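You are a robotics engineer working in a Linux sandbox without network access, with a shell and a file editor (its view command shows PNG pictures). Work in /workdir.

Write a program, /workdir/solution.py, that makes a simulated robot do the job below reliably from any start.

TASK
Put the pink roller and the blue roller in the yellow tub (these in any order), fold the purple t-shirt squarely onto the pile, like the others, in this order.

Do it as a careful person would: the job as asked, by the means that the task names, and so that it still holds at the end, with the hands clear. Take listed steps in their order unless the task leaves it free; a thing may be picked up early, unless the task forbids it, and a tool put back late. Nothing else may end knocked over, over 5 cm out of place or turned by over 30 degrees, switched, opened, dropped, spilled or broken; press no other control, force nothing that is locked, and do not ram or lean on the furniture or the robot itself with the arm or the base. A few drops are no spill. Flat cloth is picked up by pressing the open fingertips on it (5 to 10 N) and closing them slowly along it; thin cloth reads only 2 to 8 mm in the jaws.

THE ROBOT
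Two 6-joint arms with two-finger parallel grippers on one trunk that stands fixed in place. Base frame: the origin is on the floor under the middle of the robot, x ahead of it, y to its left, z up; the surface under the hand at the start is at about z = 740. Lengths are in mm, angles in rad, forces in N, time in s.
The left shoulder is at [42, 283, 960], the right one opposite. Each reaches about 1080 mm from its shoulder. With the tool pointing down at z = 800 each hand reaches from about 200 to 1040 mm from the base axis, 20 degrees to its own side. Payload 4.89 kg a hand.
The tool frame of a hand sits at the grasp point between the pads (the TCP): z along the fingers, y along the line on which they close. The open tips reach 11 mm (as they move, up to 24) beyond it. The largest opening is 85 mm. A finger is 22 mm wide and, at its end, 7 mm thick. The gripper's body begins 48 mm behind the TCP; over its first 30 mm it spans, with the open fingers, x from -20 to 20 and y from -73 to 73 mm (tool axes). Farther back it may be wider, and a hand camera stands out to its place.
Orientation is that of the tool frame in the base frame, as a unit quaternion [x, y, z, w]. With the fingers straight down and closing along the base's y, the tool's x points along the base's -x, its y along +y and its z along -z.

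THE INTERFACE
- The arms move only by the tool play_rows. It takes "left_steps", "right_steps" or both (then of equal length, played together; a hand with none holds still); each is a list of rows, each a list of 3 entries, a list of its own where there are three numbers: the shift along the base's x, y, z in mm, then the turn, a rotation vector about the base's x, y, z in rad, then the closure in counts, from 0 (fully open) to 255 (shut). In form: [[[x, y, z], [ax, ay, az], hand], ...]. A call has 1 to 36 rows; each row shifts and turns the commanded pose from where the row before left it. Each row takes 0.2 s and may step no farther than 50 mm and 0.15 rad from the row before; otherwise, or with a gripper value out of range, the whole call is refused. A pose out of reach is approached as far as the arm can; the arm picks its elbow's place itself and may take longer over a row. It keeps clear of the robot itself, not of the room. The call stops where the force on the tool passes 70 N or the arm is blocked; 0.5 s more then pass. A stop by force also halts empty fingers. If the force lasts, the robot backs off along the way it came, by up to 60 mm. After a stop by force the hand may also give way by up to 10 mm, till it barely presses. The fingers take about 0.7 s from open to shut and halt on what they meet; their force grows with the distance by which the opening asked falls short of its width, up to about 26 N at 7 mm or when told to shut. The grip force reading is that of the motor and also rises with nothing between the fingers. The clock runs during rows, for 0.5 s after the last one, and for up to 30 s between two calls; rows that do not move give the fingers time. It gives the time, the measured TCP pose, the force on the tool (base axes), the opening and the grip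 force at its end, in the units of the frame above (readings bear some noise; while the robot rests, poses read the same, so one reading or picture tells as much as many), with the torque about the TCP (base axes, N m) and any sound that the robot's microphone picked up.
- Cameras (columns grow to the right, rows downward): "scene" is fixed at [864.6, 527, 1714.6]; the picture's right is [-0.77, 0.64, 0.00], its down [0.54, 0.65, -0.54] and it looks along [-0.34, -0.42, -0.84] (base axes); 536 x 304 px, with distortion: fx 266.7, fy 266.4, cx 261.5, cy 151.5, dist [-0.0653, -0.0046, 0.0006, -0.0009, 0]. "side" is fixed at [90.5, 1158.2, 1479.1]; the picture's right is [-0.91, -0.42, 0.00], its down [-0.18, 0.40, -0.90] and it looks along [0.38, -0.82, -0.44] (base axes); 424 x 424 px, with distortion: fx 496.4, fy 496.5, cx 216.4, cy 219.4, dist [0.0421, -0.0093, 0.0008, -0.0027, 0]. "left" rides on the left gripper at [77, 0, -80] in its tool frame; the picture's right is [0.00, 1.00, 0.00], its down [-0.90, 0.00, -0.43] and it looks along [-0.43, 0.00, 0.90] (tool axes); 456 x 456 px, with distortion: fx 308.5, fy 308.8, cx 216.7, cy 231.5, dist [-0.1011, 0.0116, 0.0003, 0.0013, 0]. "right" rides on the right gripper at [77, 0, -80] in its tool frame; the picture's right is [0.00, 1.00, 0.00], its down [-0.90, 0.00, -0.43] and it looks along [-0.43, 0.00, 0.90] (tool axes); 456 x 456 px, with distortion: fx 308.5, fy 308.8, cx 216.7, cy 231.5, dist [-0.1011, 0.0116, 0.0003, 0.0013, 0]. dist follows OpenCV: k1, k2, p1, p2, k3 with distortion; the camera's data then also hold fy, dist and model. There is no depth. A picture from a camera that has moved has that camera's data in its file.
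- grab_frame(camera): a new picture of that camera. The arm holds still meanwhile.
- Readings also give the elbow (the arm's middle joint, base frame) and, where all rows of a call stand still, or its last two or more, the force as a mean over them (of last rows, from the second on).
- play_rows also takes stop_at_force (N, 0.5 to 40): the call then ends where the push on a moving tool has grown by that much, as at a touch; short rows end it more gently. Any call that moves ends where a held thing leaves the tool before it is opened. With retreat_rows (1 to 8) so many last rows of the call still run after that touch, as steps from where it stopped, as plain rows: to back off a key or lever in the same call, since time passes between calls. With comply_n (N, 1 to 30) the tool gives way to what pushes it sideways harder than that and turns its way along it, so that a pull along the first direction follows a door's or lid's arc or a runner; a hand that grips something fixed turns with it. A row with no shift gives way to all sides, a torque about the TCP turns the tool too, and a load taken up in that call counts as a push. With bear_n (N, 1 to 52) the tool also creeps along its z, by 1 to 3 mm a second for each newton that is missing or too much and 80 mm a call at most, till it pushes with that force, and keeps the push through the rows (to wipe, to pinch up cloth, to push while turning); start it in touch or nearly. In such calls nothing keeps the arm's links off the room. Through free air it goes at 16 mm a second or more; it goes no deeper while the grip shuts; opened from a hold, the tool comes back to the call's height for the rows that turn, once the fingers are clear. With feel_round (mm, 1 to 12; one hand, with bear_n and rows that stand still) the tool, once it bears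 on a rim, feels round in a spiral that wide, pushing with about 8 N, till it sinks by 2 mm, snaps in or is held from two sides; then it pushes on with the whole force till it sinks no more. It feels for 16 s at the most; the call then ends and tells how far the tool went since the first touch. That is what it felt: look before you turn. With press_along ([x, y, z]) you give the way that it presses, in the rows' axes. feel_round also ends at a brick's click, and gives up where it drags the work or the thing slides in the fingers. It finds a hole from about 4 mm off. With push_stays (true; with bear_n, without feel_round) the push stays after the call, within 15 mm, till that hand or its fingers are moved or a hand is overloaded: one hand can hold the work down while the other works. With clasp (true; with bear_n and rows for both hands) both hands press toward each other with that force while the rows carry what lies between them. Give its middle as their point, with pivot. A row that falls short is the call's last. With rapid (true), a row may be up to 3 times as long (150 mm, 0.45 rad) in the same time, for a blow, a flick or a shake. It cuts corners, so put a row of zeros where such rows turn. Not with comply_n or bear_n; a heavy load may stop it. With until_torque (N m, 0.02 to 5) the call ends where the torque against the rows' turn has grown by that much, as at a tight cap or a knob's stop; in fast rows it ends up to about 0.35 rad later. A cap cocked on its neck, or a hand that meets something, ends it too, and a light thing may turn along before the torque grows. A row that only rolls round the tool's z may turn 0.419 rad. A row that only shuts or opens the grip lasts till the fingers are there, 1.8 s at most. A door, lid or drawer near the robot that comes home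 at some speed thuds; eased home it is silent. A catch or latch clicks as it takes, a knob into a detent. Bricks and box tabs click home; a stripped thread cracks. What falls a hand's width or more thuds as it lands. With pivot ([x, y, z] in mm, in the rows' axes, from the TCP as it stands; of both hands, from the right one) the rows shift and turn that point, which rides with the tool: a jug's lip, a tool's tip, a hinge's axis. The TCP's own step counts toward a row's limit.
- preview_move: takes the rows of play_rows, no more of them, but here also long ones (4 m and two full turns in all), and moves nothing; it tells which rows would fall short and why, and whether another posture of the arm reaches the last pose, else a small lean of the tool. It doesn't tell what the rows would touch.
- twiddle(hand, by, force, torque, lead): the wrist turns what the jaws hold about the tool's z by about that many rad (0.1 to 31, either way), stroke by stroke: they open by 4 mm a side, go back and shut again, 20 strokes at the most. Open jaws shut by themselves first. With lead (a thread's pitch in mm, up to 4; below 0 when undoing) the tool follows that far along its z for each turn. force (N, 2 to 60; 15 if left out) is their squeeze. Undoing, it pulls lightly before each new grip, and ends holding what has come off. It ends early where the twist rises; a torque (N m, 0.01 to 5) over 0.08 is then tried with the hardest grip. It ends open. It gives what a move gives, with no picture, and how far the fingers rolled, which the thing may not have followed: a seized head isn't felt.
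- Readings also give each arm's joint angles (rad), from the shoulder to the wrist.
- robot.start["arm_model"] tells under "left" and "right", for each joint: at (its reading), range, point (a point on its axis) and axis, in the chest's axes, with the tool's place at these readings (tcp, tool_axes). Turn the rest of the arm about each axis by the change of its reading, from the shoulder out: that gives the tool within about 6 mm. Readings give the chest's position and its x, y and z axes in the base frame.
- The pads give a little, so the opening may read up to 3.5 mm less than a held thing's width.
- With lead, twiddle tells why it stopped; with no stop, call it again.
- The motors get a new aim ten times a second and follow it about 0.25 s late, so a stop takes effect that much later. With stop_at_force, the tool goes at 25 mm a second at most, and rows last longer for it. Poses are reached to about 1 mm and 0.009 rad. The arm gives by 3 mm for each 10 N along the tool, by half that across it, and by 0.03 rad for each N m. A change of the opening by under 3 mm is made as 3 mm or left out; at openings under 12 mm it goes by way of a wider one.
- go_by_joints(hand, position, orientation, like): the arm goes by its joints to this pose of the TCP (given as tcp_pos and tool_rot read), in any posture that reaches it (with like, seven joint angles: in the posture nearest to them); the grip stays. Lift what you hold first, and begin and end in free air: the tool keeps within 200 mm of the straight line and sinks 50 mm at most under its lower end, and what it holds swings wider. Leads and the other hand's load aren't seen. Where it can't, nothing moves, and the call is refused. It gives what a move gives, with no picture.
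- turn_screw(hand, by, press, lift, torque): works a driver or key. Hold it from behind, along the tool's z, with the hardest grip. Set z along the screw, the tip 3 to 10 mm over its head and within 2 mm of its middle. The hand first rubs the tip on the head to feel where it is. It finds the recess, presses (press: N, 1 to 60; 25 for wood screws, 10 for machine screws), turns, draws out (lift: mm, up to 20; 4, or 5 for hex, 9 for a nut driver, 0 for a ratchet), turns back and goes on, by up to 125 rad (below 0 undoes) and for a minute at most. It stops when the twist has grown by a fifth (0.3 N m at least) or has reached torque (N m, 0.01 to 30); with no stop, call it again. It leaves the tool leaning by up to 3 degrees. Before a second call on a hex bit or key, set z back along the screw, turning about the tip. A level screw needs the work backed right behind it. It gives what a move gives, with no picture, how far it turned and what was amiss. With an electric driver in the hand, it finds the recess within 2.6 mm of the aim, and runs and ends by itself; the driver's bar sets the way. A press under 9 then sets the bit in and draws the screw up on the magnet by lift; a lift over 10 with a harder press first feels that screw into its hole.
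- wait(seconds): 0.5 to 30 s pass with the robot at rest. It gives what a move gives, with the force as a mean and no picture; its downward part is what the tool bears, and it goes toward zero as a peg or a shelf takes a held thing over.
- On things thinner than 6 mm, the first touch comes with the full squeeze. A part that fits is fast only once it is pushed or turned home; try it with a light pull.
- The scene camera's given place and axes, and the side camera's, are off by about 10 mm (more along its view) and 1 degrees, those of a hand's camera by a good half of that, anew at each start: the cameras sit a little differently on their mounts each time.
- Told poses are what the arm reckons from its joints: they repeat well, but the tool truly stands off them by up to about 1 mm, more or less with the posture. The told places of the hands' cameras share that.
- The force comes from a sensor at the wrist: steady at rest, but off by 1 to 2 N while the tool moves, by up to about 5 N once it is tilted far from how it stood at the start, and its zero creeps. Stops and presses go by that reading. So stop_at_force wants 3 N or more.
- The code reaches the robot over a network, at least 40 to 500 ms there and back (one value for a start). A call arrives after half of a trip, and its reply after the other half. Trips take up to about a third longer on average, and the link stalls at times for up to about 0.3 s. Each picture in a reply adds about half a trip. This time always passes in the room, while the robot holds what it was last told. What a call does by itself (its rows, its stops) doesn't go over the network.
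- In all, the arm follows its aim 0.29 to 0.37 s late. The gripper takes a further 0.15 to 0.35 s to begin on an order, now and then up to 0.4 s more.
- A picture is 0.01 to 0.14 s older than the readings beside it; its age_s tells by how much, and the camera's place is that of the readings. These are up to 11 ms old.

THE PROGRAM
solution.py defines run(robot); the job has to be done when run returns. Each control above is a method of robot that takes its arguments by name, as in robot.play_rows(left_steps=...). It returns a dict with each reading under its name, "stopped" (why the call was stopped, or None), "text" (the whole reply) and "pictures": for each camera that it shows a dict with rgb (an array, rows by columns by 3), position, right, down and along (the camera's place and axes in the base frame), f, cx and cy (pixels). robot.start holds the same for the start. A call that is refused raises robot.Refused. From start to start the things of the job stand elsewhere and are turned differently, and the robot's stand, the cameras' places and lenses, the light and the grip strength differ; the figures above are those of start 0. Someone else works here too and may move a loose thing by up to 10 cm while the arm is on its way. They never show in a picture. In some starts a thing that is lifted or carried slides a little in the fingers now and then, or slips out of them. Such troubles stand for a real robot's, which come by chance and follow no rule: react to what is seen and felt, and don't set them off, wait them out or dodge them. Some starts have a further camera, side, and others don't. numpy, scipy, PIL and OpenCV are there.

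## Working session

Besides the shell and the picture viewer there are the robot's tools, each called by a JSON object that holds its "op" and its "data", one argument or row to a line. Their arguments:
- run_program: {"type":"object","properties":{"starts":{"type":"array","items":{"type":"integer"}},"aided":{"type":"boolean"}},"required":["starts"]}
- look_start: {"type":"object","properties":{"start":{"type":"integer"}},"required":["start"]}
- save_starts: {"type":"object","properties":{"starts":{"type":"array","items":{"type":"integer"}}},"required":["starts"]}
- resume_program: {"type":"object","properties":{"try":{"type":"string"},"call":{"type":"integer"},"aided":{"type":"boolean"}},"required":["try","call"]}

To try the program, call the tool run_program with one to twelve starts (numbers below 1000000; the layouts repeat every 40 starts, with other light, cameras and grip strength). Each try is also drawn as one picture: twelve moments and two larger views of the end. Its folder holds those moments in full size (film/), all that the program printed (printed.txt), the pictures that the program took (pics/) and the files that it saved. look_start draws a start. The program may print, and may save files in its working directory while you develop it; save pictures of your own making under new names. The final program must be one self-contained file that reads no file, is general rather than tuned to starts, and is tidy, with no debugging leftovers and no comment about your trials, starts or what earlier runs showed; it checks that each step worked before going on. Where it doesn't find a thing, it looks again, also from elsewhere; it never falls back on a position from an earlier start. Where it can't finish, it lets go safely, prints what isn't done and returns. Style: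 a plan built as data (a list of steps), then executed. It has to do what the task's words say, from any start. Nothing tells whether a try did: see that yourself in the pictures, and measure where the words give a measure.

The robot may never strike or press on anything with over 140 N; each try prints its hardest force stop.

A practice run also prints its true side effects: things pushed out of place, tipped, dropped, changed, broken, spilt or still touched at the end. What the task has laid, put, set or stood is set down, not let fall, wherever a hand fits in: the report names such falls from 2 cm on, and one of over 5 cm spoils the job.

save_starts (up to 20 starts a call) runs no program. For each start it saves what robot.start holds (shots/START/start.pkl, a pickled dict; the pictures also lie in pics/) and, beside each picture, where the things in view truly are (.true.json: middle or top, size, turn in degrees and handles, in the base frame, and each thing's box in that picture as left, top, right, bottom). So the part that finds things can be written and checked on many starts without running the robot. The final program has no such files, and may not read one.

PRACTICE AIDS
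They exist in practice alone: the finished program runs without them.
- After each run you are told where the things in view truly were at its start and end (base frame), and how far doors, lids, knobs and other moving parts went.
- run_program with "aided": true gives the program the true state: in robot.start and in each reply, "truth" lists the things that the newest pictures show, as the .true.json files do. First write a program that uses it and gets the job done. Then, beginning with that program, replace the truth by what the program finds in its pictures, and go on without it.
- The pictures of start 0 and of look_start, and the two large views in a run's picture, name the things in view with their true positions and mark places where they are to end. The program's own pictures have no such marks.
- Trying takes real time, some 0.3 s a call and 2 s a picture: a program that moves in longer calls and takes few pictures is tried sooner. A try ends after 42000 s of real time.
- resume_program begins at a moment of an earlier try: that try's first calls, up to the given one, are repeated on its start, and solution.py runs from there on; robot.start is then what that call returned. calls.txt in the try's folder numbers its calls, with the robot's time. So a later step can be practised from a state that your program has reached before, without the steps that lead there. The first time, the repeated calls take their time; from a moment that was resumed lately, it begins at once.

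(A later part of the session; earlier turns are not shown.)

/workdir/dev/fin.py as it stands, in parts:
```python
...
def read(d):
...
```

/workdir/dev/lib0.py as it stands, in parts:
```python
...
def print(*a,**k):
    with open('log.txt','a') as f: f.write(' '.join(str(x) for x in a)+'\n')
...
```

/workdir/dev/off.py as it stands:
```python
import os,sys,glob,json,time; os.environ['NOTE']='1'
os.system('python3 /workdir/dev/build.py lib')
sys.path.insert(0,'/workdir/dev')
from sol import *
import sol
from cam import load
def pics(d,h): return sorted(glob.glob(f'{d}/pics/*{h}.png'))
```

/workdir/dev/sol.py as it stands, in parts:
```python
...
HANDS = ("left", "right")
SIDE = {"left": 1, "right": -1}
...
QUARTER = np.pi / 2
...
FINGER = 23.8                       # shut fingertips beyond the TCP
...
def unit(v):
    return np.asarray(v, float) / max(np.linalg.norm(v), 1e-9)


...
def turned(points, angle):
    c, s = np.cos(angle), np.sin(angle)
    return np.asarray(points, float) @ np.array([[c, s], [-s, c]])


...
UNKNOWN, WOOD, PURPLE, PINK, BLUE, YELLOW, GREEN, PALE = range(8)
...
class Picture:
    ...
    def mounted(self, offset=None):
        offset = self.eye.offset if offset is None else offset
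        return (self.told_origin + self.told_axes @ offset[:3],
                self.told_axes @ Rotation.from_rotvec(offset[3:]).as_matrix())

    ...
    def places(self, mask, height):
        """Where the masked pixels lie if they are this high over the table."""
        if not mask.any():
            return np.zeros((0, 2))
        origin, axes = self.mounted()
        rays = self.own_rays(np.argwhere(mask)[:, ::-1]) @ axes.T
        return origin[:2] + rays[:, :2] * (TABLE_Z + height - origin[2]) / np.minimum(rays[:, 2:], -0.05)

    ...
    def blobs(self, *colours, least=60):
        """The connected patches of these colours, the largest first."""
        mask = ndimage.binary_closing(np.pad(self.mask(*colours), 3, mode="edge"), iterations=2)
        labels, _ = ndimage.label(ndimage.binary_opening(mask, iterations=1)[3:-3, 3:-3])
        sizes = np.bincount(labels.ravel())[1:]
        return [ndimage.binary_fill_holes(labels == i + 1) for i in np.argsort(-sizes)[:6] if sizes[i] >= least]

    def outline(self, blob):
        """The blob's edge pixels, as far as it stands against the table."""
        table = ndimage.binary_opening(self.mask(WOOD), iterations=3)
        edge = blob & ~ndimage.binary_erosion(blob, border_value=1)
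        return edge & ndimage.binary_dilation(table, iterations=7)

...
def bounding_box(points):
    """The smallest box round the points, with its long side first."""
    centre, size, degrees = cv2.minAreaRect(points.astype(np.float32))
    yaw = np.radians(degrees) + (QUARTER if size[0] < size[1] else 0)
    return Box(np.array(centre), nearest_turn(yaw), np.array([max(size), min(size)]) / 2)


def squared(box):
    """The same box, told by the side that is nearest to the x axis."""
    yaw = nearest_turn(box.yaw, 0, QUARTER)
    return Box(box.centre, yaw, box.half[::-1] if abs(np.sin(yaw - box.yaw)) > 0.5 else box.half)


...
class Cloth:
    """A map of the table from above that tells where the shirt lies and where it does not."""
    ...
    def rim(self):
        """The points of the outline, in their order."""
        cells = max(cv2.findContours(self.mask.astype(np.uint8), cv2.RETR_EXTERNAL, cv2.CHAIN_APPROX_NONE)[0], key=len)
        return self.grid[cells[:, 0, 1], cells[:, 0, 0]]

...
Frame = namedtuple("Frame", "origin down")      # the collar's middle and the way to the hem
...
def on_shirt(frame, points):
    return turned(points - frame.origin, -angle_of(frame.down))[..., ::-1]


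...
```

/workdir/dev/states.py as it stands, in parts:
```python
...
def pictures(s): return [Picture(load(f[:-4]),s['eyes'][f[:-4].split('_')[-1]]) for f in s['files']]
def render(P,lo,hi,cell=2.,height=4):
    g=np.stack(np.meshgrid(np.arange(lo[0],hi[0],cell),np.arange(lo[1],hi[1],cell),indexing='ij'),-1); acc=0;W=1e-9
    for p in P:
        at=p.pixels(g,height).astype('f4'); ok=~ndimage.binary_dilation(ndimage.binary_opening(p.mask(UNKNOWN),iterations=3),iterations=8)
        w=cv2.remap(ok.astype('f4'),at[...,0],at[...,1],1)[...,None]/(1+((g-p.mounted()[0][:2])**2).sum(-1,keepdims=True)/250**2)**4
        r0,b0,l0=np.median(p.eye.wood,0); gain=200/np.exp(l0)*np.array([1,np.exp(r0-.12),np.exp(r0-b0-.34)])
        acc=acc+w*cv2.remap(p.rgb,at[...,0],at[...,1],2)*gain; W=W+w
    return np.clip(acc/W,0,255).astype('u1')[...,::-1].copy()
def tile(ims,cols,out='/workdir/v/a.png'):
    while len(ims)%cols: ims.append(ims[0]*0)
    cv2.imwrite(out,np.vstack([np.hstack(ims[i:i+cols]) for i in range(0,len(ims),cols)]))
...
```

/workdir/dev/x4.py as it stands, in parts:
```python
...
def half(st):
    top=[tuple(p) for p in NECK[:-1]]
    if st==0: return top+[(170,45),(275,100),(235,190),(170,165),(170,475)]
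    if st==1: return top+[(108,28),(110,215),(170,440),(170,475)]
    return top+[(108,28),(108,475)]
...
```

```bash
cd /workdir && cat dev/t41.py; cat dev/states.py; cat dev/ed.py
```

```text
# the fold stages of final-build runs, large, with the frame drawn in
src=open('/workdir/dev/fin.py').read(); exec(src[:src.index('if sys.argv[1]')])
def cl(s): return Cloth(pictures(s),(s['edge']-60,s['middle']-640),(s['edge']+700,s['middle']+560),4)
def stages(d):
    S=[s for s in read(d) if s['kind']=='look']; C=[cl(s) for s in S]
    flat=max(i for i,c in enumerate(C) if c.area>145000 and fit_shirt(c)[1]<0.08)
    return S[flat:],C[flat:]
def one(d):
    S,C=stages(d); F,flaw=fit_shirt(C[0]); out=[]
    keep=[0]+[i for i in range(1,len(C)) if abs(C[i].area-C[i-1].area)>1500 and C[i].area>70000]
    for i in keep[:5]:
        s=S[i]; lo=np.round(F.origin-[50,270]); im=render(pictures(s),lo,lo+[560,540],1.8)
        for u in(-93,0,93): cv2.line(im,*[tuple(int(v) for v in((place(F,(u,v))-lo)/1.8)[::-1]) for v in(-20,490)],(0,255,0),1)
        cv2.putText(im,f"{d[-3:]} t{s['t']:.0f} {flaw:.3f}",(2,305),0,.4,(0,0,0),1); out.append(im[:311,:300])
    return out+[out[0]*0]*(5-len(out))
if __name__=='__main__': tile(sum(Pool(2).map(one,sys.argv[1:]),[]),5)
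exec(open('/workdir/dev/off.py').read())
import pickle,re
def states(d):
    J=pickle.load(open(d+'/job.pkl','rb')); L=open(d+'/log.txt').read().split('\n'); out=[]
    eyes=each(lambda h:Eye())
    for h in HANDS: eyes[h].offset,eyes[h].wood=J[h][0],list(J[h][1])
    files=sorted(f for f in glob.glob(d+'/pics/*.png') if not os.path.basename(f).startswith('000')); k=0; truth=neck=None; t=n=0; step=''; looked=False
    for l in L:
        m=re.match(r'#(\d+) t=([\d.]+)',l)
        if m: n,t=int(m[1]),float(m[2]); looked=False
        m=re.match(r'#(\d+) picture (\w+)',l)
        if m: k+=1; n=int(m[1])
        if l.startswith('STEP'): step=l[5:]
        if 'TRUTH purple' in l:
            truth=np.array(eval(re.sub(r'(?<=[\d)]) (?=[-\d(])',',',l[l.index('('):l.index('neck')])),float)
            neck=np.array(l[l.index('neck')+6:l.index(') open')].split(),float)
        base=dict(truth=truth,neck=neck,eyes=eyes,edge=J['edge'],dir=d,t=t,n=n,step=step)
        if l.startswith('LOOKED'):
            w=l.split(); out.append(dict(base,files=files[k-int(w[1]):k],middle=float(w[3]),kind='look')); looked=True
        if l.startswith('package') and step.startswith('lay') and not looked: out.append(dict(base,files=files[k-1:k],middle=J['middle'],kind='pile'))
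    return out
def pictures(s): return [Picture(load(f[:-4]),s['eyes'][f[:-4].split('_')[-1]]) for f in s['files']]
def render(P,lo,hi,cell=2.,height=4):
    g=np.stack(np.meshgrid(np.arange(lo[0],hi[0],cell),np.arange(lo[1],hi[1],cell),indexing='ij'),-1); acc=0;W=1e-9
    for p in P:
        at=p.pixels(g,height).astype('f4'); ok=~ndimage.binary_dilation(ndimage.binary_opening(p.mask(UNKNOWN),iterations=3),iterations=8)
        w=cv2.remap(ok.astype('f4'),at[...,0],at[...,1],1)[...,None]/(1+((g-p.mounted()[0][:2])**2).sum(-1,keepdims=True)/250**2)**4
        r0,b0,l0=np.median(p.eye.wood,0); gain=200/np.exp(l0)*np.array([1,np.exp(r0-.12),np.exp(r0-b0-.34)])
        acc=acc+w*cv2.remap(p.rgb,at[...,0],at[...,1],2)*gain; W=W+w
    return np.clip(acc/W,0,255).astype('u1')[...,::-1].copy()
def tile(ims,cols,out='/workdir/v/a.png'):
    while len(ims)%cols: ims.append(ims[0]*0)
    cv2.imwrite(out,np.vstack([np.hstack(ims[i:i+cols]) for i in range(0,len(ims),cols)]))
def show(s,cell=3.,half=(290,330),centre=None,height=4):
    c=np.array((s['edge']+half[0]-40,s['middle']) if centre is None else centre,float); lo=np.round(c-half)
    im=render(pictures(s),lo,lo+2*np.array(half),cell,height)
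    if s['truth'] is not None:
        for i,p in enumerate([*s['truth'],s['neck']]):
            cv2.circle(im,tuple(int(v) for v in ((p[:2]-lo)/cell)[::-1]),2,[(0,0,255),(0,140,255),(0,255,0),(255,255,0),(255,255,255)][i],-1)
    cv2.putText(im,f"{s['dir'].split('start')[-1]} #{s['n']} t{s['t']:.0f}",(2,11),0,.4,(0,255,255),1); return im
def sub(f,a,b,cnt=1):
    s=open(f).read(); assert s.count(a)>=1,(f,a); open(f,'w').write(s.replace(a,b,cnt))
def between(f,a,b,new):
    s=open(f).read(); i=s.index(a); j=s.index(b,i) if b else len(s); open(f,'w').write(s[:i]+new+s[j:])
p1,p2,p3,p4=[f'/workdir/src/p{i}.py' for i in (1,2,3,4)]
```

```bash
cd /workdir && python3 dev/t41.py runs/032_start256 runs/032_start290 runs/032_start273 runs/032_start330 && cp v/a.png v/b.png
cat > dev/t50.py <<'E'
# the package before and after it is carried to the pile
src=open('/workdir/dev/fin.py').read(); exec(src[:src.index('if sys.argv[1]')])
def cl(s,h=12): return Cloth(pictures(s),(s['edge']-60,s['middle']-640),(s['edge']+700,s['middle']+560),h)
def one(d):
    S=read(d); L=[s for s in S if s['kind']=='look']; out=[]
    for s in L[-2:]:
        c=cl(s); b=bounding_box(c.points); lo=np.round(b.centre-150); im=render(pictures(s),lo,lo+300,1.,12)
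        cv2.putText(im,f"{d[-3:]} t{s['t']:.0f}",(2,11),0,.4,(0,0,0),1); out.append(im)
    return out
tile(sum(Pool(2).map(one,sys.argv[1:]),[]),4)
E
python3 dev/t50.py runs/032_start256 runs/032_start290 runs/032_start273 runs/032_start330
```

```text
(no output)
```

View /workdir/v/b.png

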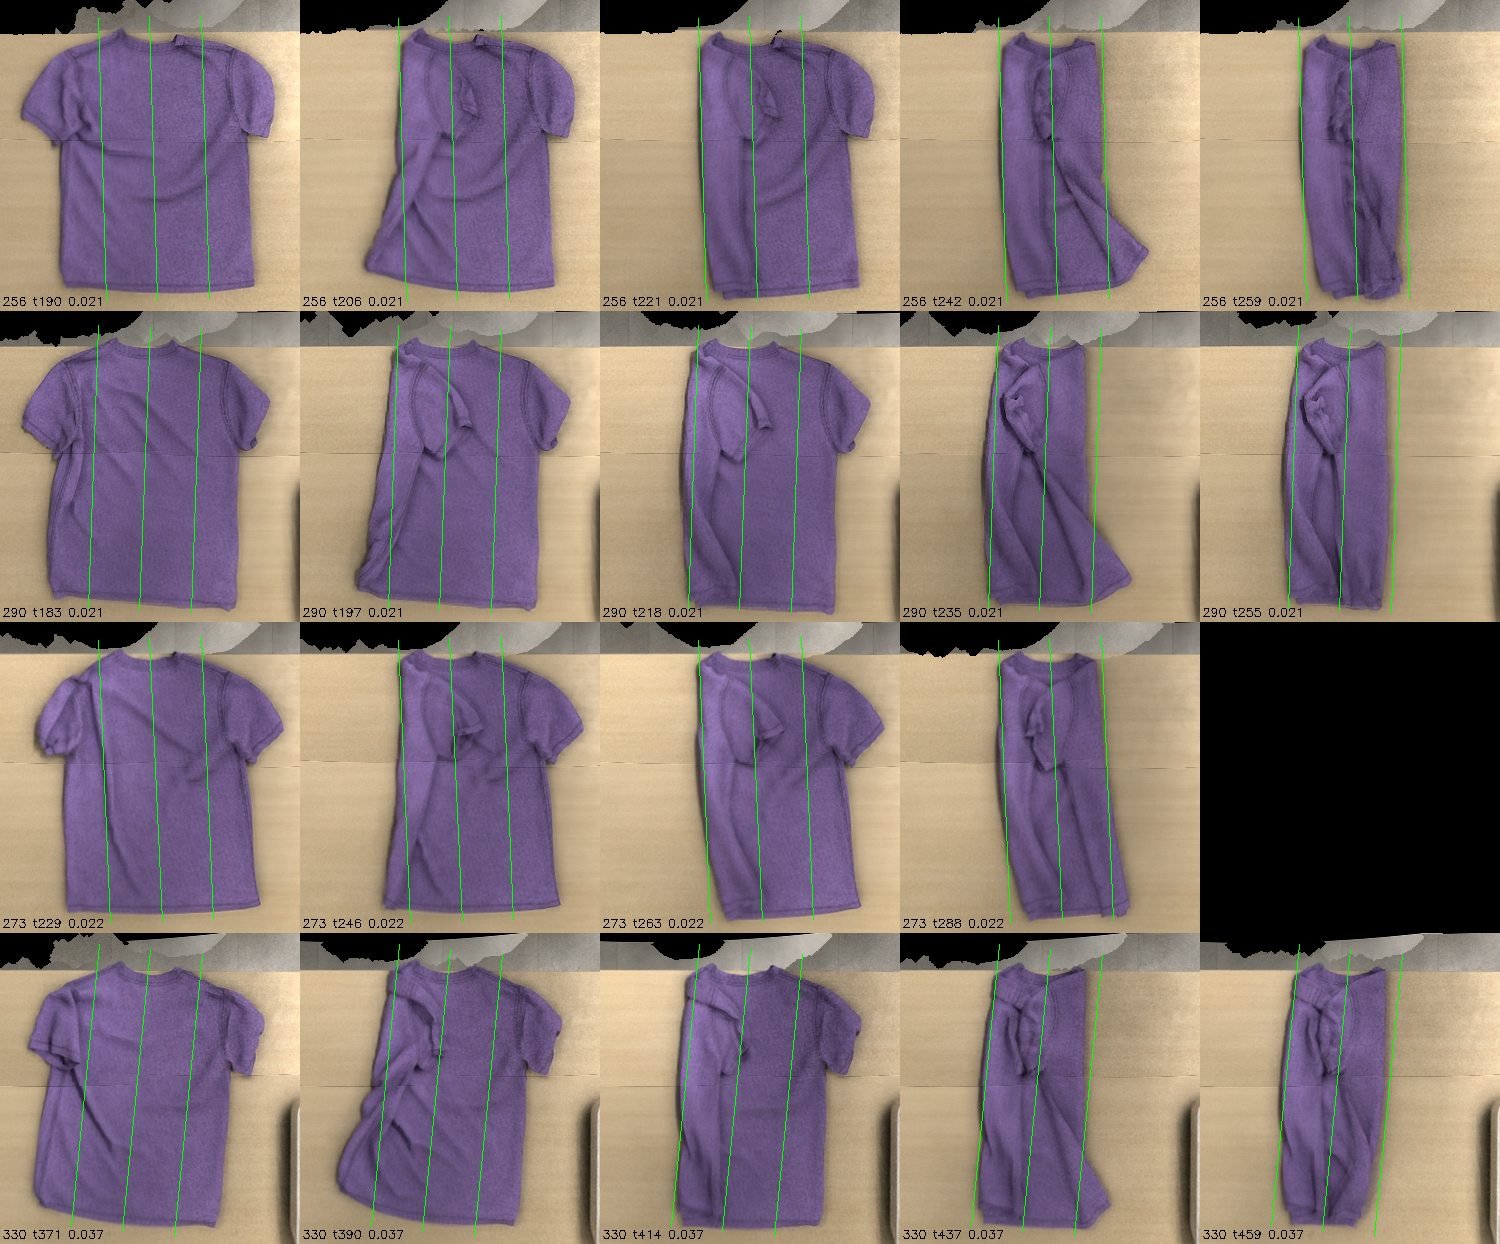

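View /workdir/v/a.png

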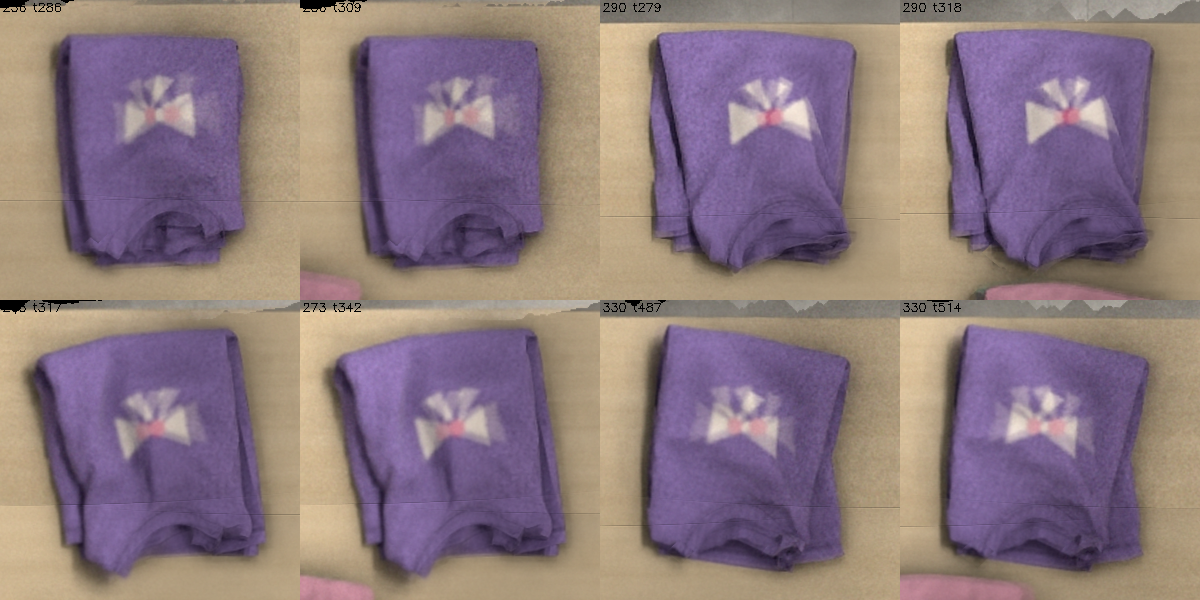

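```bash
cd /workdir && cat > dev/t51.py <<'E'
# what the hands see in the middle of the half fold, with the frame of the strip drawn in
src=open('/workdir/dev/fin.py').read(); exec(src[:src.index('if sys.argv[1]')])
def cl(s,h=4): return Cloth(pictures(s),(s['edge']-60,s['middle']-640),(s['edge']+700,s['middle']+560),h)
def halves(d):
    S=read(d); out=[]
    for i in range(1,len(S)-2):
        if S[i-1]['kind']=='look' and S[i]['kind']=='left' and S[i+1]['kind']=='right' and S[i]['pos'][2]<1000 and S[i+1]['pos'][2]<1000 and S[i+1]['n']==S[i]['n']+1:
            out.append((S[i-1],S[i],S[i+1],S[i+2]))
    return out
def one(d):
    st,l,r,after=halves(d)[-1]; c=cl(st); b=bounding_box(c.points); lo=np.round(b.centre-[290,225]); ims=[]
    P=pictures(l)+pictures(r)
    hands=[p.told_origin-p.told_axes@np.array([0,0,0]) for p in P]
    for pics,h in((pictures(st),4),(P[:1],6),(P[1:],6),(pictures(after),12)):
        im=render(pics,lo,lo+[570,450],1.5,h)
        cv2.polylines(im,[((c.rim()-lo)/1.5)[:,::-1].astype('i4')],True,(0,255,0),1)
        for p in P: cv2.circle(im,tuple(int(v) for v in((p.mounted()[0][:2]-lo)/1.5)[::-1]),3,(0,0,255),-1)
        cv2.putText(im,d[-3:],(2,11),0,.4,(0,255,255),1); ims.append(im)
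    return ims
if __name__=='__main__': tile(sum(Pool(2).map(one,sys.argv[1:]),[]),4)
E
python3 dev/t51.py runs/032_start256 runs/032_start290 runs/032_start330
```

```text
(no output)
```

View /workdir/v/a.png

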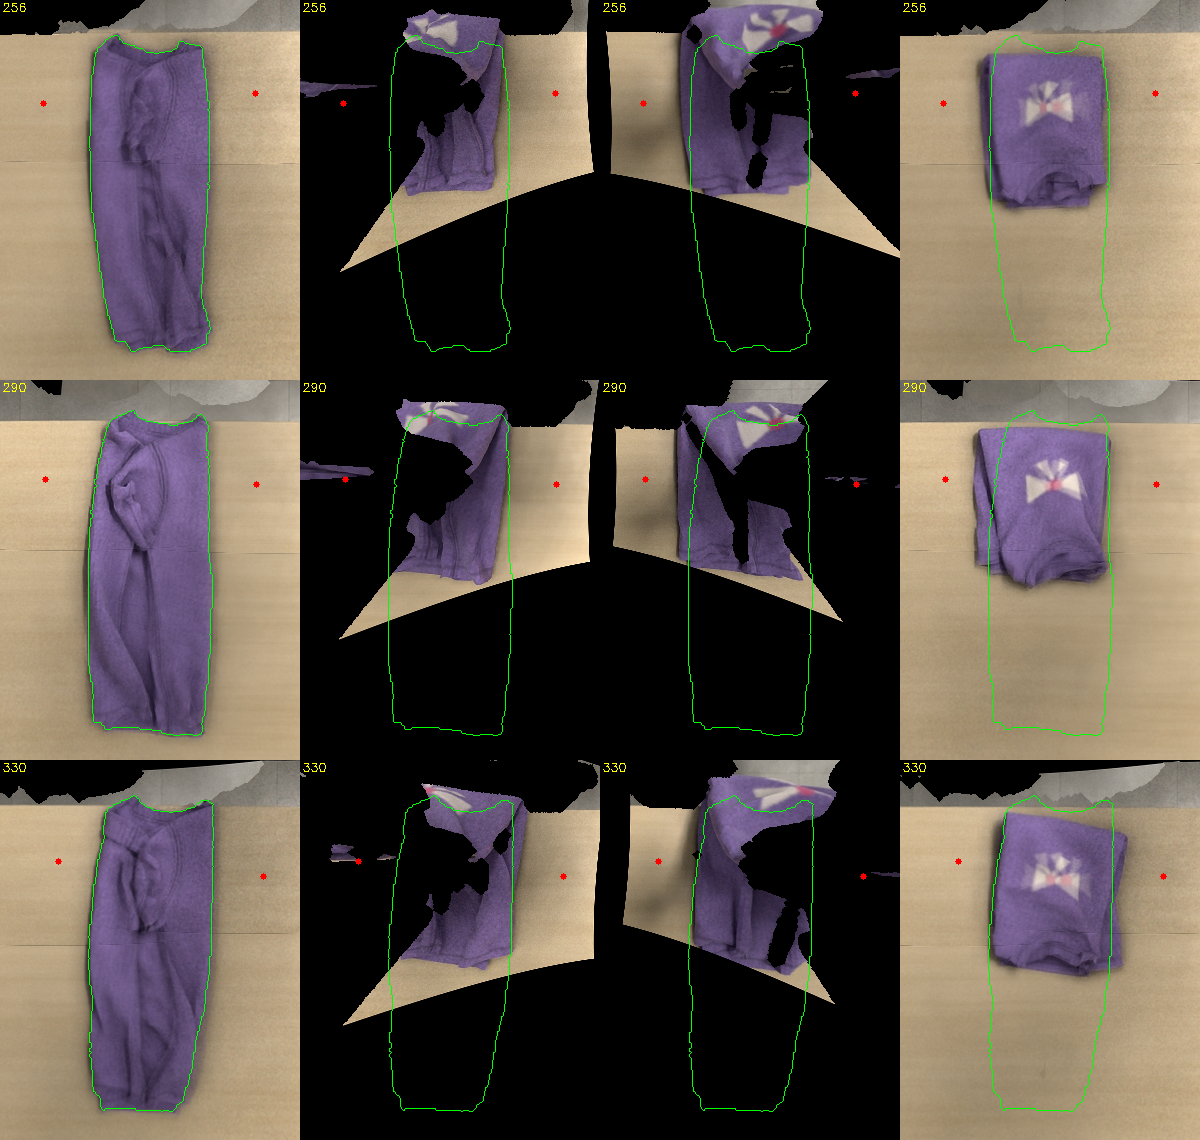

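```bash
cd /workdir && ls runs/032_start256 && tail -3 runs/032_start256/calls.txt && cat > dev/t52.py <<'E'
# the hem as seen in the middle of the half fold, against the package that results
src=open('/workdir/dev/t51.py').read(); exec(src[:src.index("if __name__")])
def one(d):
    out=[]
    for st,l,r,after in halves(d):
        c=cl(st); b=squared(bounding_box(c.points)); P=pictures(l)+pictures(r)
        o=[p.told_origin for p in P]
        across=unit((o[0]-o[1])[:2]); down=turned(across,-QUARTER)
        # fingertips from the told camera poses
        tips=[]
        for p in P:
            right,dn,al=p.told_axes.T; x=-0.9*dn-0.43*al; z=-0.43*dn+0.9*al; x=unit(x); z=unit(z)
            tips.append((p.told_origin-77*x+(80+FINGER)*z)[:2])
        across=unit(tips[0]-tips[1]); F=Frame(np.mean(tips,0),turned(across,-QUARTER))
        seen=[];sides={}
        U={}
        for h,p in zip(HANDS,P):
            bl=p.blobs(PURPLE,least=3000)[:1]
            U[h]=on_shirt(F,p.places(p.outline(bl[0]),6)) if bl else np.zeros((0,2))
        uv=np.vstack(list(U.values())); m=(abs(uv[:,0])<72)&(abs(uv[:,1]-150)<45)
        hem=np.median(uv[m,1]) if m.sum()>40 else 150
        e={}
        for h in HANDS:
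            q=U[h]; k=(q[:,0]*SIDE[h]>50)&(abs(q[:,1]-hem+50)<30); e[h]=(np.median(q[k,0]) if k.sum()>10 else np.nan,k.sum())
        txt=f"{d[5:8]}/{d[-3:]} edge {st['edge']:.0f} hem {hem:4.0f} n{m.sum():4d} sides {e['left'][0]:5.0f} {e['right'][0]:5.0f} n {e['left'][1]:3d} {e['right'][1]:3d} off {(e['left'][0]+e['right'][0])/2:5.0f}"
        if after['kind']=='look':
            a=cl(after,12); q=on_shirt(F,a.points); mo=on_shirt(F,a.grid[a.motif]); bb=squared(bounding_box(a.points))
            mid=q[abs(q[:,0])<70,1]
            mb=turned(a.grid[a.motif]-bb.centre,-bb.yaw)
            txt+=f" | fold {np.percentile(mid,.5)-hem:4.0f} end {np.percentile(mid,99.5)-hem:4.0f} max {q[:,1].max()-hem:4.0f} size {2*bb.half[0]:.0f}x{2*bb.half[1]:.0f} motif {mo[:,0].mean():4.0f} {mo[:,1].mean()-hem:4.0f} in box {mb.mean(0).round()}"
        out.append(txt)
    return out
for o in sum(Pool(2).map(one,sys.argv[1:]),[]): print(o)
E
python3 dev/t52.py runs/032_* runs/030_* runs/029_* 2>&1 | tail -60
```

```text
calls.txt
film
film.png
pics
printed.txt
solution.py
220 354.3 s play_rows
221 354.4 s grab_frame
222 355.7 s play_rows
032/256 edge 497 hem  148 n 309 sides    62   -96 n  79  81 off   -17 | fold -205 end   22 max   24 size 230x188 motif   -0 -131 in box [-42.   9.]
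032/258 edge 195 hem  137 n 200 sides    83  -100 n  84  92 off    -8 | fold -211 end    6 max   12 size 220x196 motif  -14 -121 in box [-20.  -6.]
032/258 edge 195 hem  136 n 265 sides    80   -87 n  83  91 off    -3 | fold -215 end   16 max   22 size 238x193 motif    5 -124 in box [-27.   2.]
032/265 edge 447 hem  148 n 229 sides    86   -97 n  85  90 off    -6 | fold -215 end    7 max   13 size 232x190 motif   -5 -124 in box [-23.   1.]
032/266 edge 543 hem  163 n 214 sides    91   -87 n  87  82 off     2 | fold -223 end    0 max    3 size 230x195 motif   -9 -137 in box [-25.  -7.]
032/272 edge 496 hem  135 n 293 sides    78   -81 n  81  80 off    -2 | fold -207 end   22 max   30 size 239x187 motif   -8 -135 in box [-45.   8.]
032/272 edge 496 hem  143 n 267 sides    89   -88 n  89  81 off     0 | fold -205 end   17 max   22 size 231x195 motif   15 -119 in box [-26.  11.]
032/273 edge 498 hem  151 n 278 sides    95   -99 n  88  83 off    -2 | fold -216 end   14 max   22 size 239x207 motif    2 -128 in box [-27.  13.]
032/276 edge 196 hem  136 n 285 sides    91   -97 n 112  96 off    -3 | fold -211 end    8 max   10 size 224x199 motif  -16 -118 in box [-17. -14.]
032/290 edge 546 hem  145 n 363 sides    66  -110 n  82  89 off   -22 | fold -216 end   14 max   21 size 240x203 motif    0 -138 in box [-39.  20.]
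032/299 edge 549 hem  152 n 302 sides    63   -96 n  89  81 off   -16 | fold -217 end    8 max   11 size 230x200 motif   -2 -135 in box [-31.   7.]
032/319 edge 549 hem  137 n 304 sides    88   -88 n  85  83 off    -0 | fold -203 end   33 max   42 size 246x195 motif    1 -127 in box [-44.   6.]
032/330 edge 547 hem  151 n 204 sides    89   -87 n  86  87 off     1 | fold -219 end   12 max   15 size 234x202 motif   -0 -134 in box [-31. -10.]
032/347 edge 547 hem  148 n 284 sides    98   -98 n  89  83 off    -0 | fold -217 end    5 max   10 size 228x206 motif    6 -136 in box [-31.   7.]
032/347 edge 547 hem  147 n 294 sides    96  -103 n  90  83 off    -3 | fold -214 end   20 max   28 size 244x208 motif    8 -134 in box [-39.  13.]
030/241 edge 445 hem  146 n 351 sides    74  -104 n  81  91 off   -15 | fold -211 end   10 max   17 size 229x204 motif  -15 -130 in box [-30. -12.]
030/241 edge 445 hem  138 n 308 sides    98  -111 n  88  93 off    -6 | fold -215 end    1 max    3 size 220x217 motif   -2 -146 in box [-38.   4.]
030/243 edge 296 hem  137 n 291 sides    81   -90 n  85  85 off    -5 | fold -211 end    9 max   17 size 229x193 motif    5 -126 in box [-28.   8.]
030/244 edge 197 hem  137 n 276 sides    99   -90 n  87  87 off     5 | fold -211 end   14 max   19 size 232x196 motif   -4 -118 in box [-22.  -5.]
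030/246 edge 398 hem  142 n 233 sides    82   -96 n  84  85 off    -7 | fold -213 end   11 max   15 size 230x190 motif    0 -124 in box [-24.   6.]
030/247 edge 497 hem  150 n 266 sides    75   -95 n  81  83 off   -10 | fold -208 end   10 max   12 size 223x193 motif    7 -119 in box [-20.   8.]
030/248 edge 294 hem  160 n 239 sides    81   -98 n  78  84 off    -9 | fold -222 end    4 max   10 size 230x201 motif   10 -146 in box [-38.  14.]
030/249 edge 397 hem  148 n 260 sides    82   -94 n  85  85 off    -6 | fold -210 end   19 max   27 size 237x190 motif   -3 -126 in box [-33.   1.]
030/251 edge 246 hem  140 n 287 sides    97   -85 n  88  82 off     6 | fold -218 end    9 max   12 size 232x200 motif    7 -131 in box [-27.   5.]
030/252 edge 346 hem  139 n 297 sides    81  -109 n  85  85 off   -14 | fold -207 end   19 max   28 size 237x199 motif   -4 -113 in box [-23.   8.]
030/254 edge 294 hem  138 n 279 sides    79   -86 n  77  82 off    -4 | fold -216 end   19 max   27 size 244x188 motif    4 -122 in box [-26.   5.]
030/255 edge 395 hem  135 n 247 sides    87  -112 n  87  91 off   -13 | fold -213 end    8 max   16 size 230x203 motif    2 -135 in box [-33.   8.]
029/240 edge 396 hem  146 n 284 sides    91   -99 n  87  88 off    -4 | fold -213 end    9 max   14 size 226x208 motif   -5 -142 in box [-41.  -4.]
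029/242 edge 396 hem  144 n 246 sides    73   -94 n  83  85 off   -11 | fold -207 end   13 max   17 size 221x193 motif  -24 -121 in box [-26. -15.]
029/245 edge 497 hem  141 n 288 sides    93   -99 n  88  84 off    -3 | fold -215 end    7 max   17 size 234x206 motif    8 -127 in box [-27.  15.]
029/253 edge 398 hem  151 n 254 sides    97   -93 n  82  84 off     2 | fold -217 end    7 max   15 size 232x200 motif   -8 -120 in box [-19.  -9.]
029/257 edge 196 hem  138 n 295 sides    87   -82 n  87  77 off     3 | fold -214 end    7 max   10 size 228x189 motif   -6 -127 in box [-24.  -5.]
029/259 edge 547 hem  151 n 218 sides    80  -104 n  85  86 off   -12 | fold -210 end   28 max   35 size 247x205 motif   11 -114 in box [-28.  16.]
029/262 edge 498 hem  156 n 305 sides    91   -83 n 102  78 off     4 | fold -214 end   10 max   18 size 236x198 motif   10 -126 in box [-24.   6.]
029/267 edge 549 hem  161 n 217 sides    83   -95 n  83  84 off    -6 | fold -219 end    5 max    7 size 228x197 motif  -10 -148 in box [-40.  -3.]
029/271 edge 497 hem  156 n 195 sides    84   -99 n  89  77 off    -7 | fold -214 end    4 max    6 size 222x195 motif    6 -144 in box [-40.   9.]
029/274 edge 295 hem  135 n 289 sides    83   -86 n  86  83 off    -2 | fold -213 end   10 max   15 size 230x198 motif    2 -130 in box [-30.  -2.]
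029/279 edge 547 hem  151 n 260 sides    71  -128 n  83  78 off   -28 | fold -219 end   13 max   20 size 242x207 motif   -3 -134 in box [-33.  20.]
029/307 edge 546 hem  163 n 224 sides    91   -98 n  89  80 off    -4 | fold -224 end    4 max    8 size 237x201 motif   -8 -145 in box [-36.  -4.]
```

```bash
cd /workdir && cat > dev/t53.py <<'E'
# every half fold of a run: strip, package on the table, package on the pile
src=open('/workdir/dev/t51.py').read(); exec(src[:src.index("if __name__")])
def one(d):
    S=read(d); out=[]
    for st,l,r,after in halves(d)[:1]:
        i=next(k for k,s in enumerate(S) if s['n']==after['n'])
        c=cl(st); b=bounding_box(c.points); lo=np.round(b.centre-255); ims=[render(pictures(st),lo,lo+510,1.7,4)[:300,:300]]
        if after['kind']=='look':
            b=bounding_box(cl(after,12).points); lo=np.round(b.centre-150); ims.append(render(pictures(after),lo,lo+300,1.,12))
            j=next(k for k in range(i+1,len(S)) if S[k]['kind']=='look')
            for s in S[j+1:j+3]:
                if s['kind']!='right': break
                p=pictures(s); c=Cloth(p,s['pos'][:2]-400,s['pos'][:2]+400,53)
                if not len(c.points): continue
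                lo=np.round(bounding_box(c.points).centre-150); ims.append(render(p,lo,lo+300,1.,53))
        cv2.putText(ims[0],d[5:8]+'/'+d[-3:],(2,11),0,.4,(0,255,255),1)
        out+=(ims+[ims[0]*0]*3)[:4]
    return out
tile(sum(Pool(2).map(one,sys.argv[1:]),[]),4)
E
python3 dev/t53.py runs/032_start258 runs/032_start272 runs/032_start347 runs/032_start319; ls dev; cat dev/build.py
```

```text
build.py
c16.pkl
cache.py
cached.py
cal.py
cam.py
e1.py
e2.py
e3.py
e4.py
e5.py
e6.py
e7.py
e8.py
ed.py
film.py
fin.py
kin.py
kin2.py
lay40.py
lg.sh
lib0.py
lint.py
mock.py
o1.py
off.py
pk.sh
sheet.py
sol.py
states.py
t1.py
t30.py
t31.py
t32.py
t33.py
t34.py
t35.py
t36.py
t37.py
t38.py
t39.py
t40.py
t41.py
t42.py
t43.py
t44.py
t45.py
t46.py
t47.py
t48.py
t49.py
t50.py
t51.py
t52.py
t53.py
tab.py
x1.py
x2.py
x3.py
x4.py
x5.py
x9.py
import sys,re,glob
mode=sys.argv[1]
parts=[open(f).read() for f in sorted(glob.glob('/workdir/src/p[0-9].py'))]
src=''.join(parts)
if mode=='final':
    src='\n'.join(l for l in src.split('\n') if not re.match(r'\s*note\(',l))
    open('/workdir/solution.py','w').write(src.rstrip()+'\n')
else:
    src+='\n'+open('/workdir/src/dev_head.py').read()
    open('/workdir/dev/sol.py','w').write(src)
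    if mode!='lib':
        open('/workdir/solution.py','w').write(src+'\n'+''.join(open(f).read() for f in sys.argv[2:]))
```

View /workdir/v/a.png

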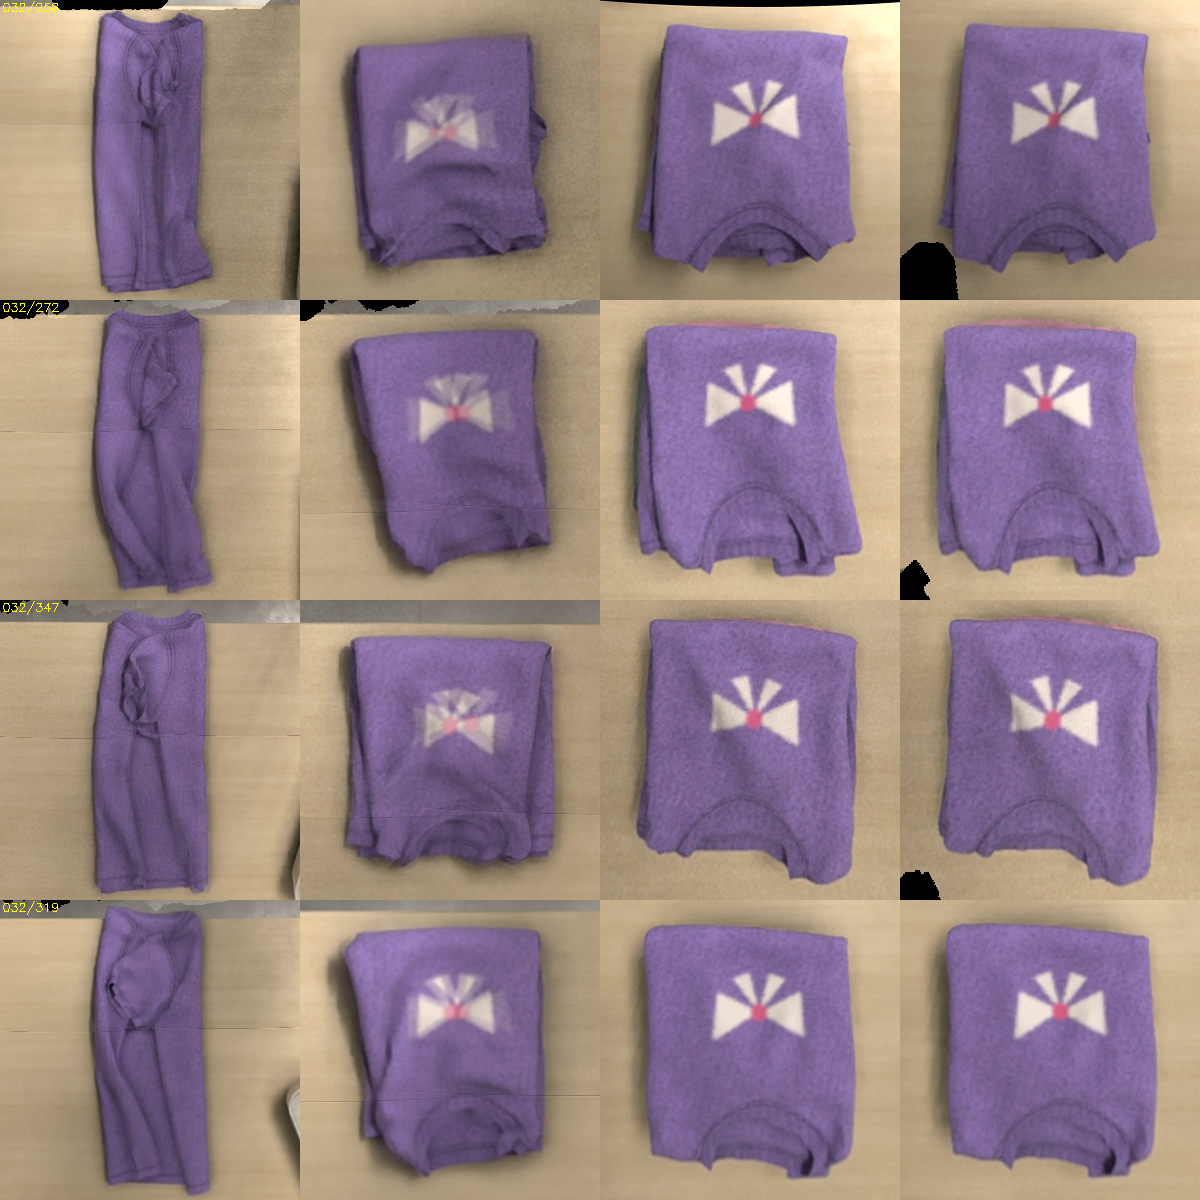

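```bash
cd /workdir && cat dev/x9.py; cat src/dev_head.py; sed -n '/^class Job/,/^def survey/p' src/p2.py; for s in 256 290; do grep -n grab_frame runs/032_start$s/calls.txt | tail -28 | awk '{printf "%s@%s ", $2, $3}'; echo; done
```

```text
def run(robot):
    import traceback
    robot=Spy(robot); job=Job(robot); rig=job.rig; job.edge,job.wall,job.middle=548.,-700.,0.
    rig.jaws=each(lambda h:0); print(each(rig.opening),rig.aim)
    try:
        goal=each(lambda h:np.r_[403,rig.aim[h][1],TABLE_Z+130,rig.aim[h][3:]])
        for _ in range(3):
            why=rig.attempt({**goal,'step':30}); print(why,each(rig.opening))
            if not why: break
        rig.attempt({'jaws':{'right':30}}); print(each(rig.holds))
        let_go(job); print(rig.aim)
        c=look_at_shirt(job); print(c.area,c.points.min(0),c.points.max(0))
    except Exception: print(traceback.format_exc())
import time as _time, builtins as _b, os as _os
np.set_printoptions(suppress=True,precision=1,linewidth=250)
def _f(x):
    if isinstance(x,(float,np.floating)): return '%.3g'%x if abs(x)<10 else '%.0f'%x
    if isinstance(x,np.ndarray): return '['+' '.join(_f(v) for v in x)+']'
    if isinstance(x,dict): return '{'+' '.join(f'{k}:{_f(v)}' for k,v in x.items())+'}'
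    if isinstance(x,(tuple,list)): return '('+' '.join(_f(v) for v in x)+')'
    return str(x)
def note(*a):
    s=' '.join(_f(x) for x in a)
    if _os.environ.get('NOTE'): _b.print(s); return
    with open('log.txt','a') as f: f.write(s+'\n')
class Spy:
    def __init__(s,r): s.r=r; s.start=r.start; s.Refused=r.Refused; s.n=0; s.t0=_time.time(); s.truth=None
    def __getattr__(s,name):
        def call(**kw):
            t=_time.time(); out=getattr(s.r,name)(**kw); s.n+=1
            if 'truth' in out: s.truth=out['truth']
            if name=='grab_frame':
                note(f'#{s.n} picture',kw['camera'])
                for t in (out.get('truth') or []):
                    if 'own_corners' in t: note('   TRUTH',t['name'][:6],t['own_corners'],'neck',t.get('neck'),'open',t.get('lies_open'),'size',np.linalg.norm(np.diff(np.array(t['corners'])[:3,:2],axis=0),axis=1),'corners',t['corners'],'top',t['top_z'])
                    if 'folded pink' in t['name']: note('   TRUTH pile',t['centre'],t['yaw'])
            elif 't' in out:
                hs=[h for h in HANDS if h+'_steps' in kw]
                note(f"#{s.n} t={out['t']} rows={len(kw[hs[0]+'_steps']) if hs else 0} real={_time.time()-s.t0:.0f}",*[f"{h[0]}:{_f(np.round(out[h+'_tcp_pos']))} F{_f(np.array(out[h+'_ft_force']))} o={out[h+'_opening']}" for h in hs],{k:v for k,v in kw.items() if 'steps' not in k} or '',(out['stopped'] or '')[:70],*[l[:200] for l in out['text'].split('\n') if 'reach' in l])
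            return out
        return call
    def side(s):
        try: s.grab_frame(camera='side')
        except s.Refused: s.grab_frame(camera='scene')
class Job:
    """What is known about the table and the things on it."""

    def __init__(self, robot):
        self.rig = Rig(robot)
        self.edge = None            # x of the table's near edge
        self.wall = None            # y of its right end
        self.middle = 0.0           # y of its free part
        self.tub = self.pile = self.basket = None
        self.pile_home = None       # where the pile stood before it was slid
        self.rollers = {}           # colour: where it was last seen
        self.frame = None           # how the shirt lies once it is spread out
        self.length = None
        self.setbacks = 0           # since the last thing that went well

    def rest(self, hand):
        """A pose that is out of the other arm's way."""
        return pose((self.edge / 2 + 330, max(self.middle + 430 * SIDE[hand], self.wall + 200)), 330)

    def look_down(self, hand, xy, height=400):
        """A picture from above; the other hand, if it is empty, goes out of the way."""
        rig = self.rig
        goals = {h: view_of(h, xy, height) if h == hand else self.rest(h) for h in HANDS if h == hand or not rig.holds(h)}
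        rig.go(each(lambda h: raised(h, rig.aim[h], 110), goals), {**goals, "jaws": {hand: 85}})
        return rig.look(hand)

    def search(self, what, colours, height, least, most, near, avoid=None, hand="right"):
        """Find a thing with a hand's camera, looking round if it is not where it was."""
        spots = [near] + [(max(480, self.edge + ahead), y * SIDE[hand]) for y in (400, 100) for ahead in (150, 400)]
        for spot in spots:
            for _ in range(3):
                picture = self.look_down(hand, (spot[0], max(spot[1], self.wall + 215)))
                picture, blob = find_blob([picture], colours, height, least, most, spot, avoid)
                if picture is None:
                    break
                there = picture.places(blob, height).mean(0)
                if np.linalg.norm(there - spot) < 60:
                    return picture, blob
                spot = there
        raise Setback(f"the {what} is not to be seen")

    def find_tub(self):
        picture, blob = self.search("tub", [YELLOW], 45, 6000, 40000, self.tub.centre)
        self.tub = fit_box(picture, blob, TUB_LEVELS)[0] or self.tub
        note("tub", self.tub)
        return picture

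    def find_heap(self, near, hand="left"):
        """Where the crumpled shirt is thickest; the basket is noted if it lies in that."""
        picture, blob = self.search("shirt", [PURPLE], 45, 6000, 250000, near, hand=hand)
        depth = ndimage.distance_transform_edt(blob)
        thick = picture.places(depth > 0.8 * depth.max(), 45)
        heap = thick[np.argmin(np.linalg.norm(thick - thick.mean(0), axis=1))]
        for patch in picture.blobs(PURPLE, PALE, least=3000):
            if (patch & blob).any() and patch.sum() > 1.4 * blob.sum() and outside(self.basket, heap) < 110:
                rim = picture.places(patch, BASKET_RIM)
                self.basket = squared(bounding_box(rim[np.linalg.norm(rim - heap, axis=1) < 230]))
        note("basket", self.basket, "heap", heap)
        return heap

    def find_pile(self, loaded=False):
        colours = [PINK, GREEN] + [PURPLE] * loaded
        picture, blob = self.search("pile", colours, 30, 25000, 90000, self.pile.centre)
        self.pile = squared(fit_box(picture, blob, LOADED_LEVELS if loaded else PILE_LEVELS)[0] or self.pile)
        note("pile", self.pile)
        return picture


def survey(job):
243.8@s 243.9@s 259.2@s 259.3@s 261.7@s 261.8@s 264.7@s 264.8@s 267.1@s 267.2@s 279.0@s 279.1@s 285.7@s 285.8@s 287.4@s 287.5@s 290.4@s 304.8@s 306.0@s 309.3@s 309.4@s 311.7@s 311.8@s 335.4@s 336.6@s 351.0@s 353.2@s 354.4@s 
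255.5@s 256.9@s 257.0@s 258.9@s 259.0@s 260.5@s 260.6@s 272.2@s 272.3@s 278.7@s 278.8@s 280.4@s 280.5@s 284.2@s 299.8@s 313.3@s 314.6@s 317.8@s 317.9@s 320.1@s 320.2@s 342.6@s 343.8@s 357.0@s 370.3@s 386.0@s 388.8@s 390.0@s 
```

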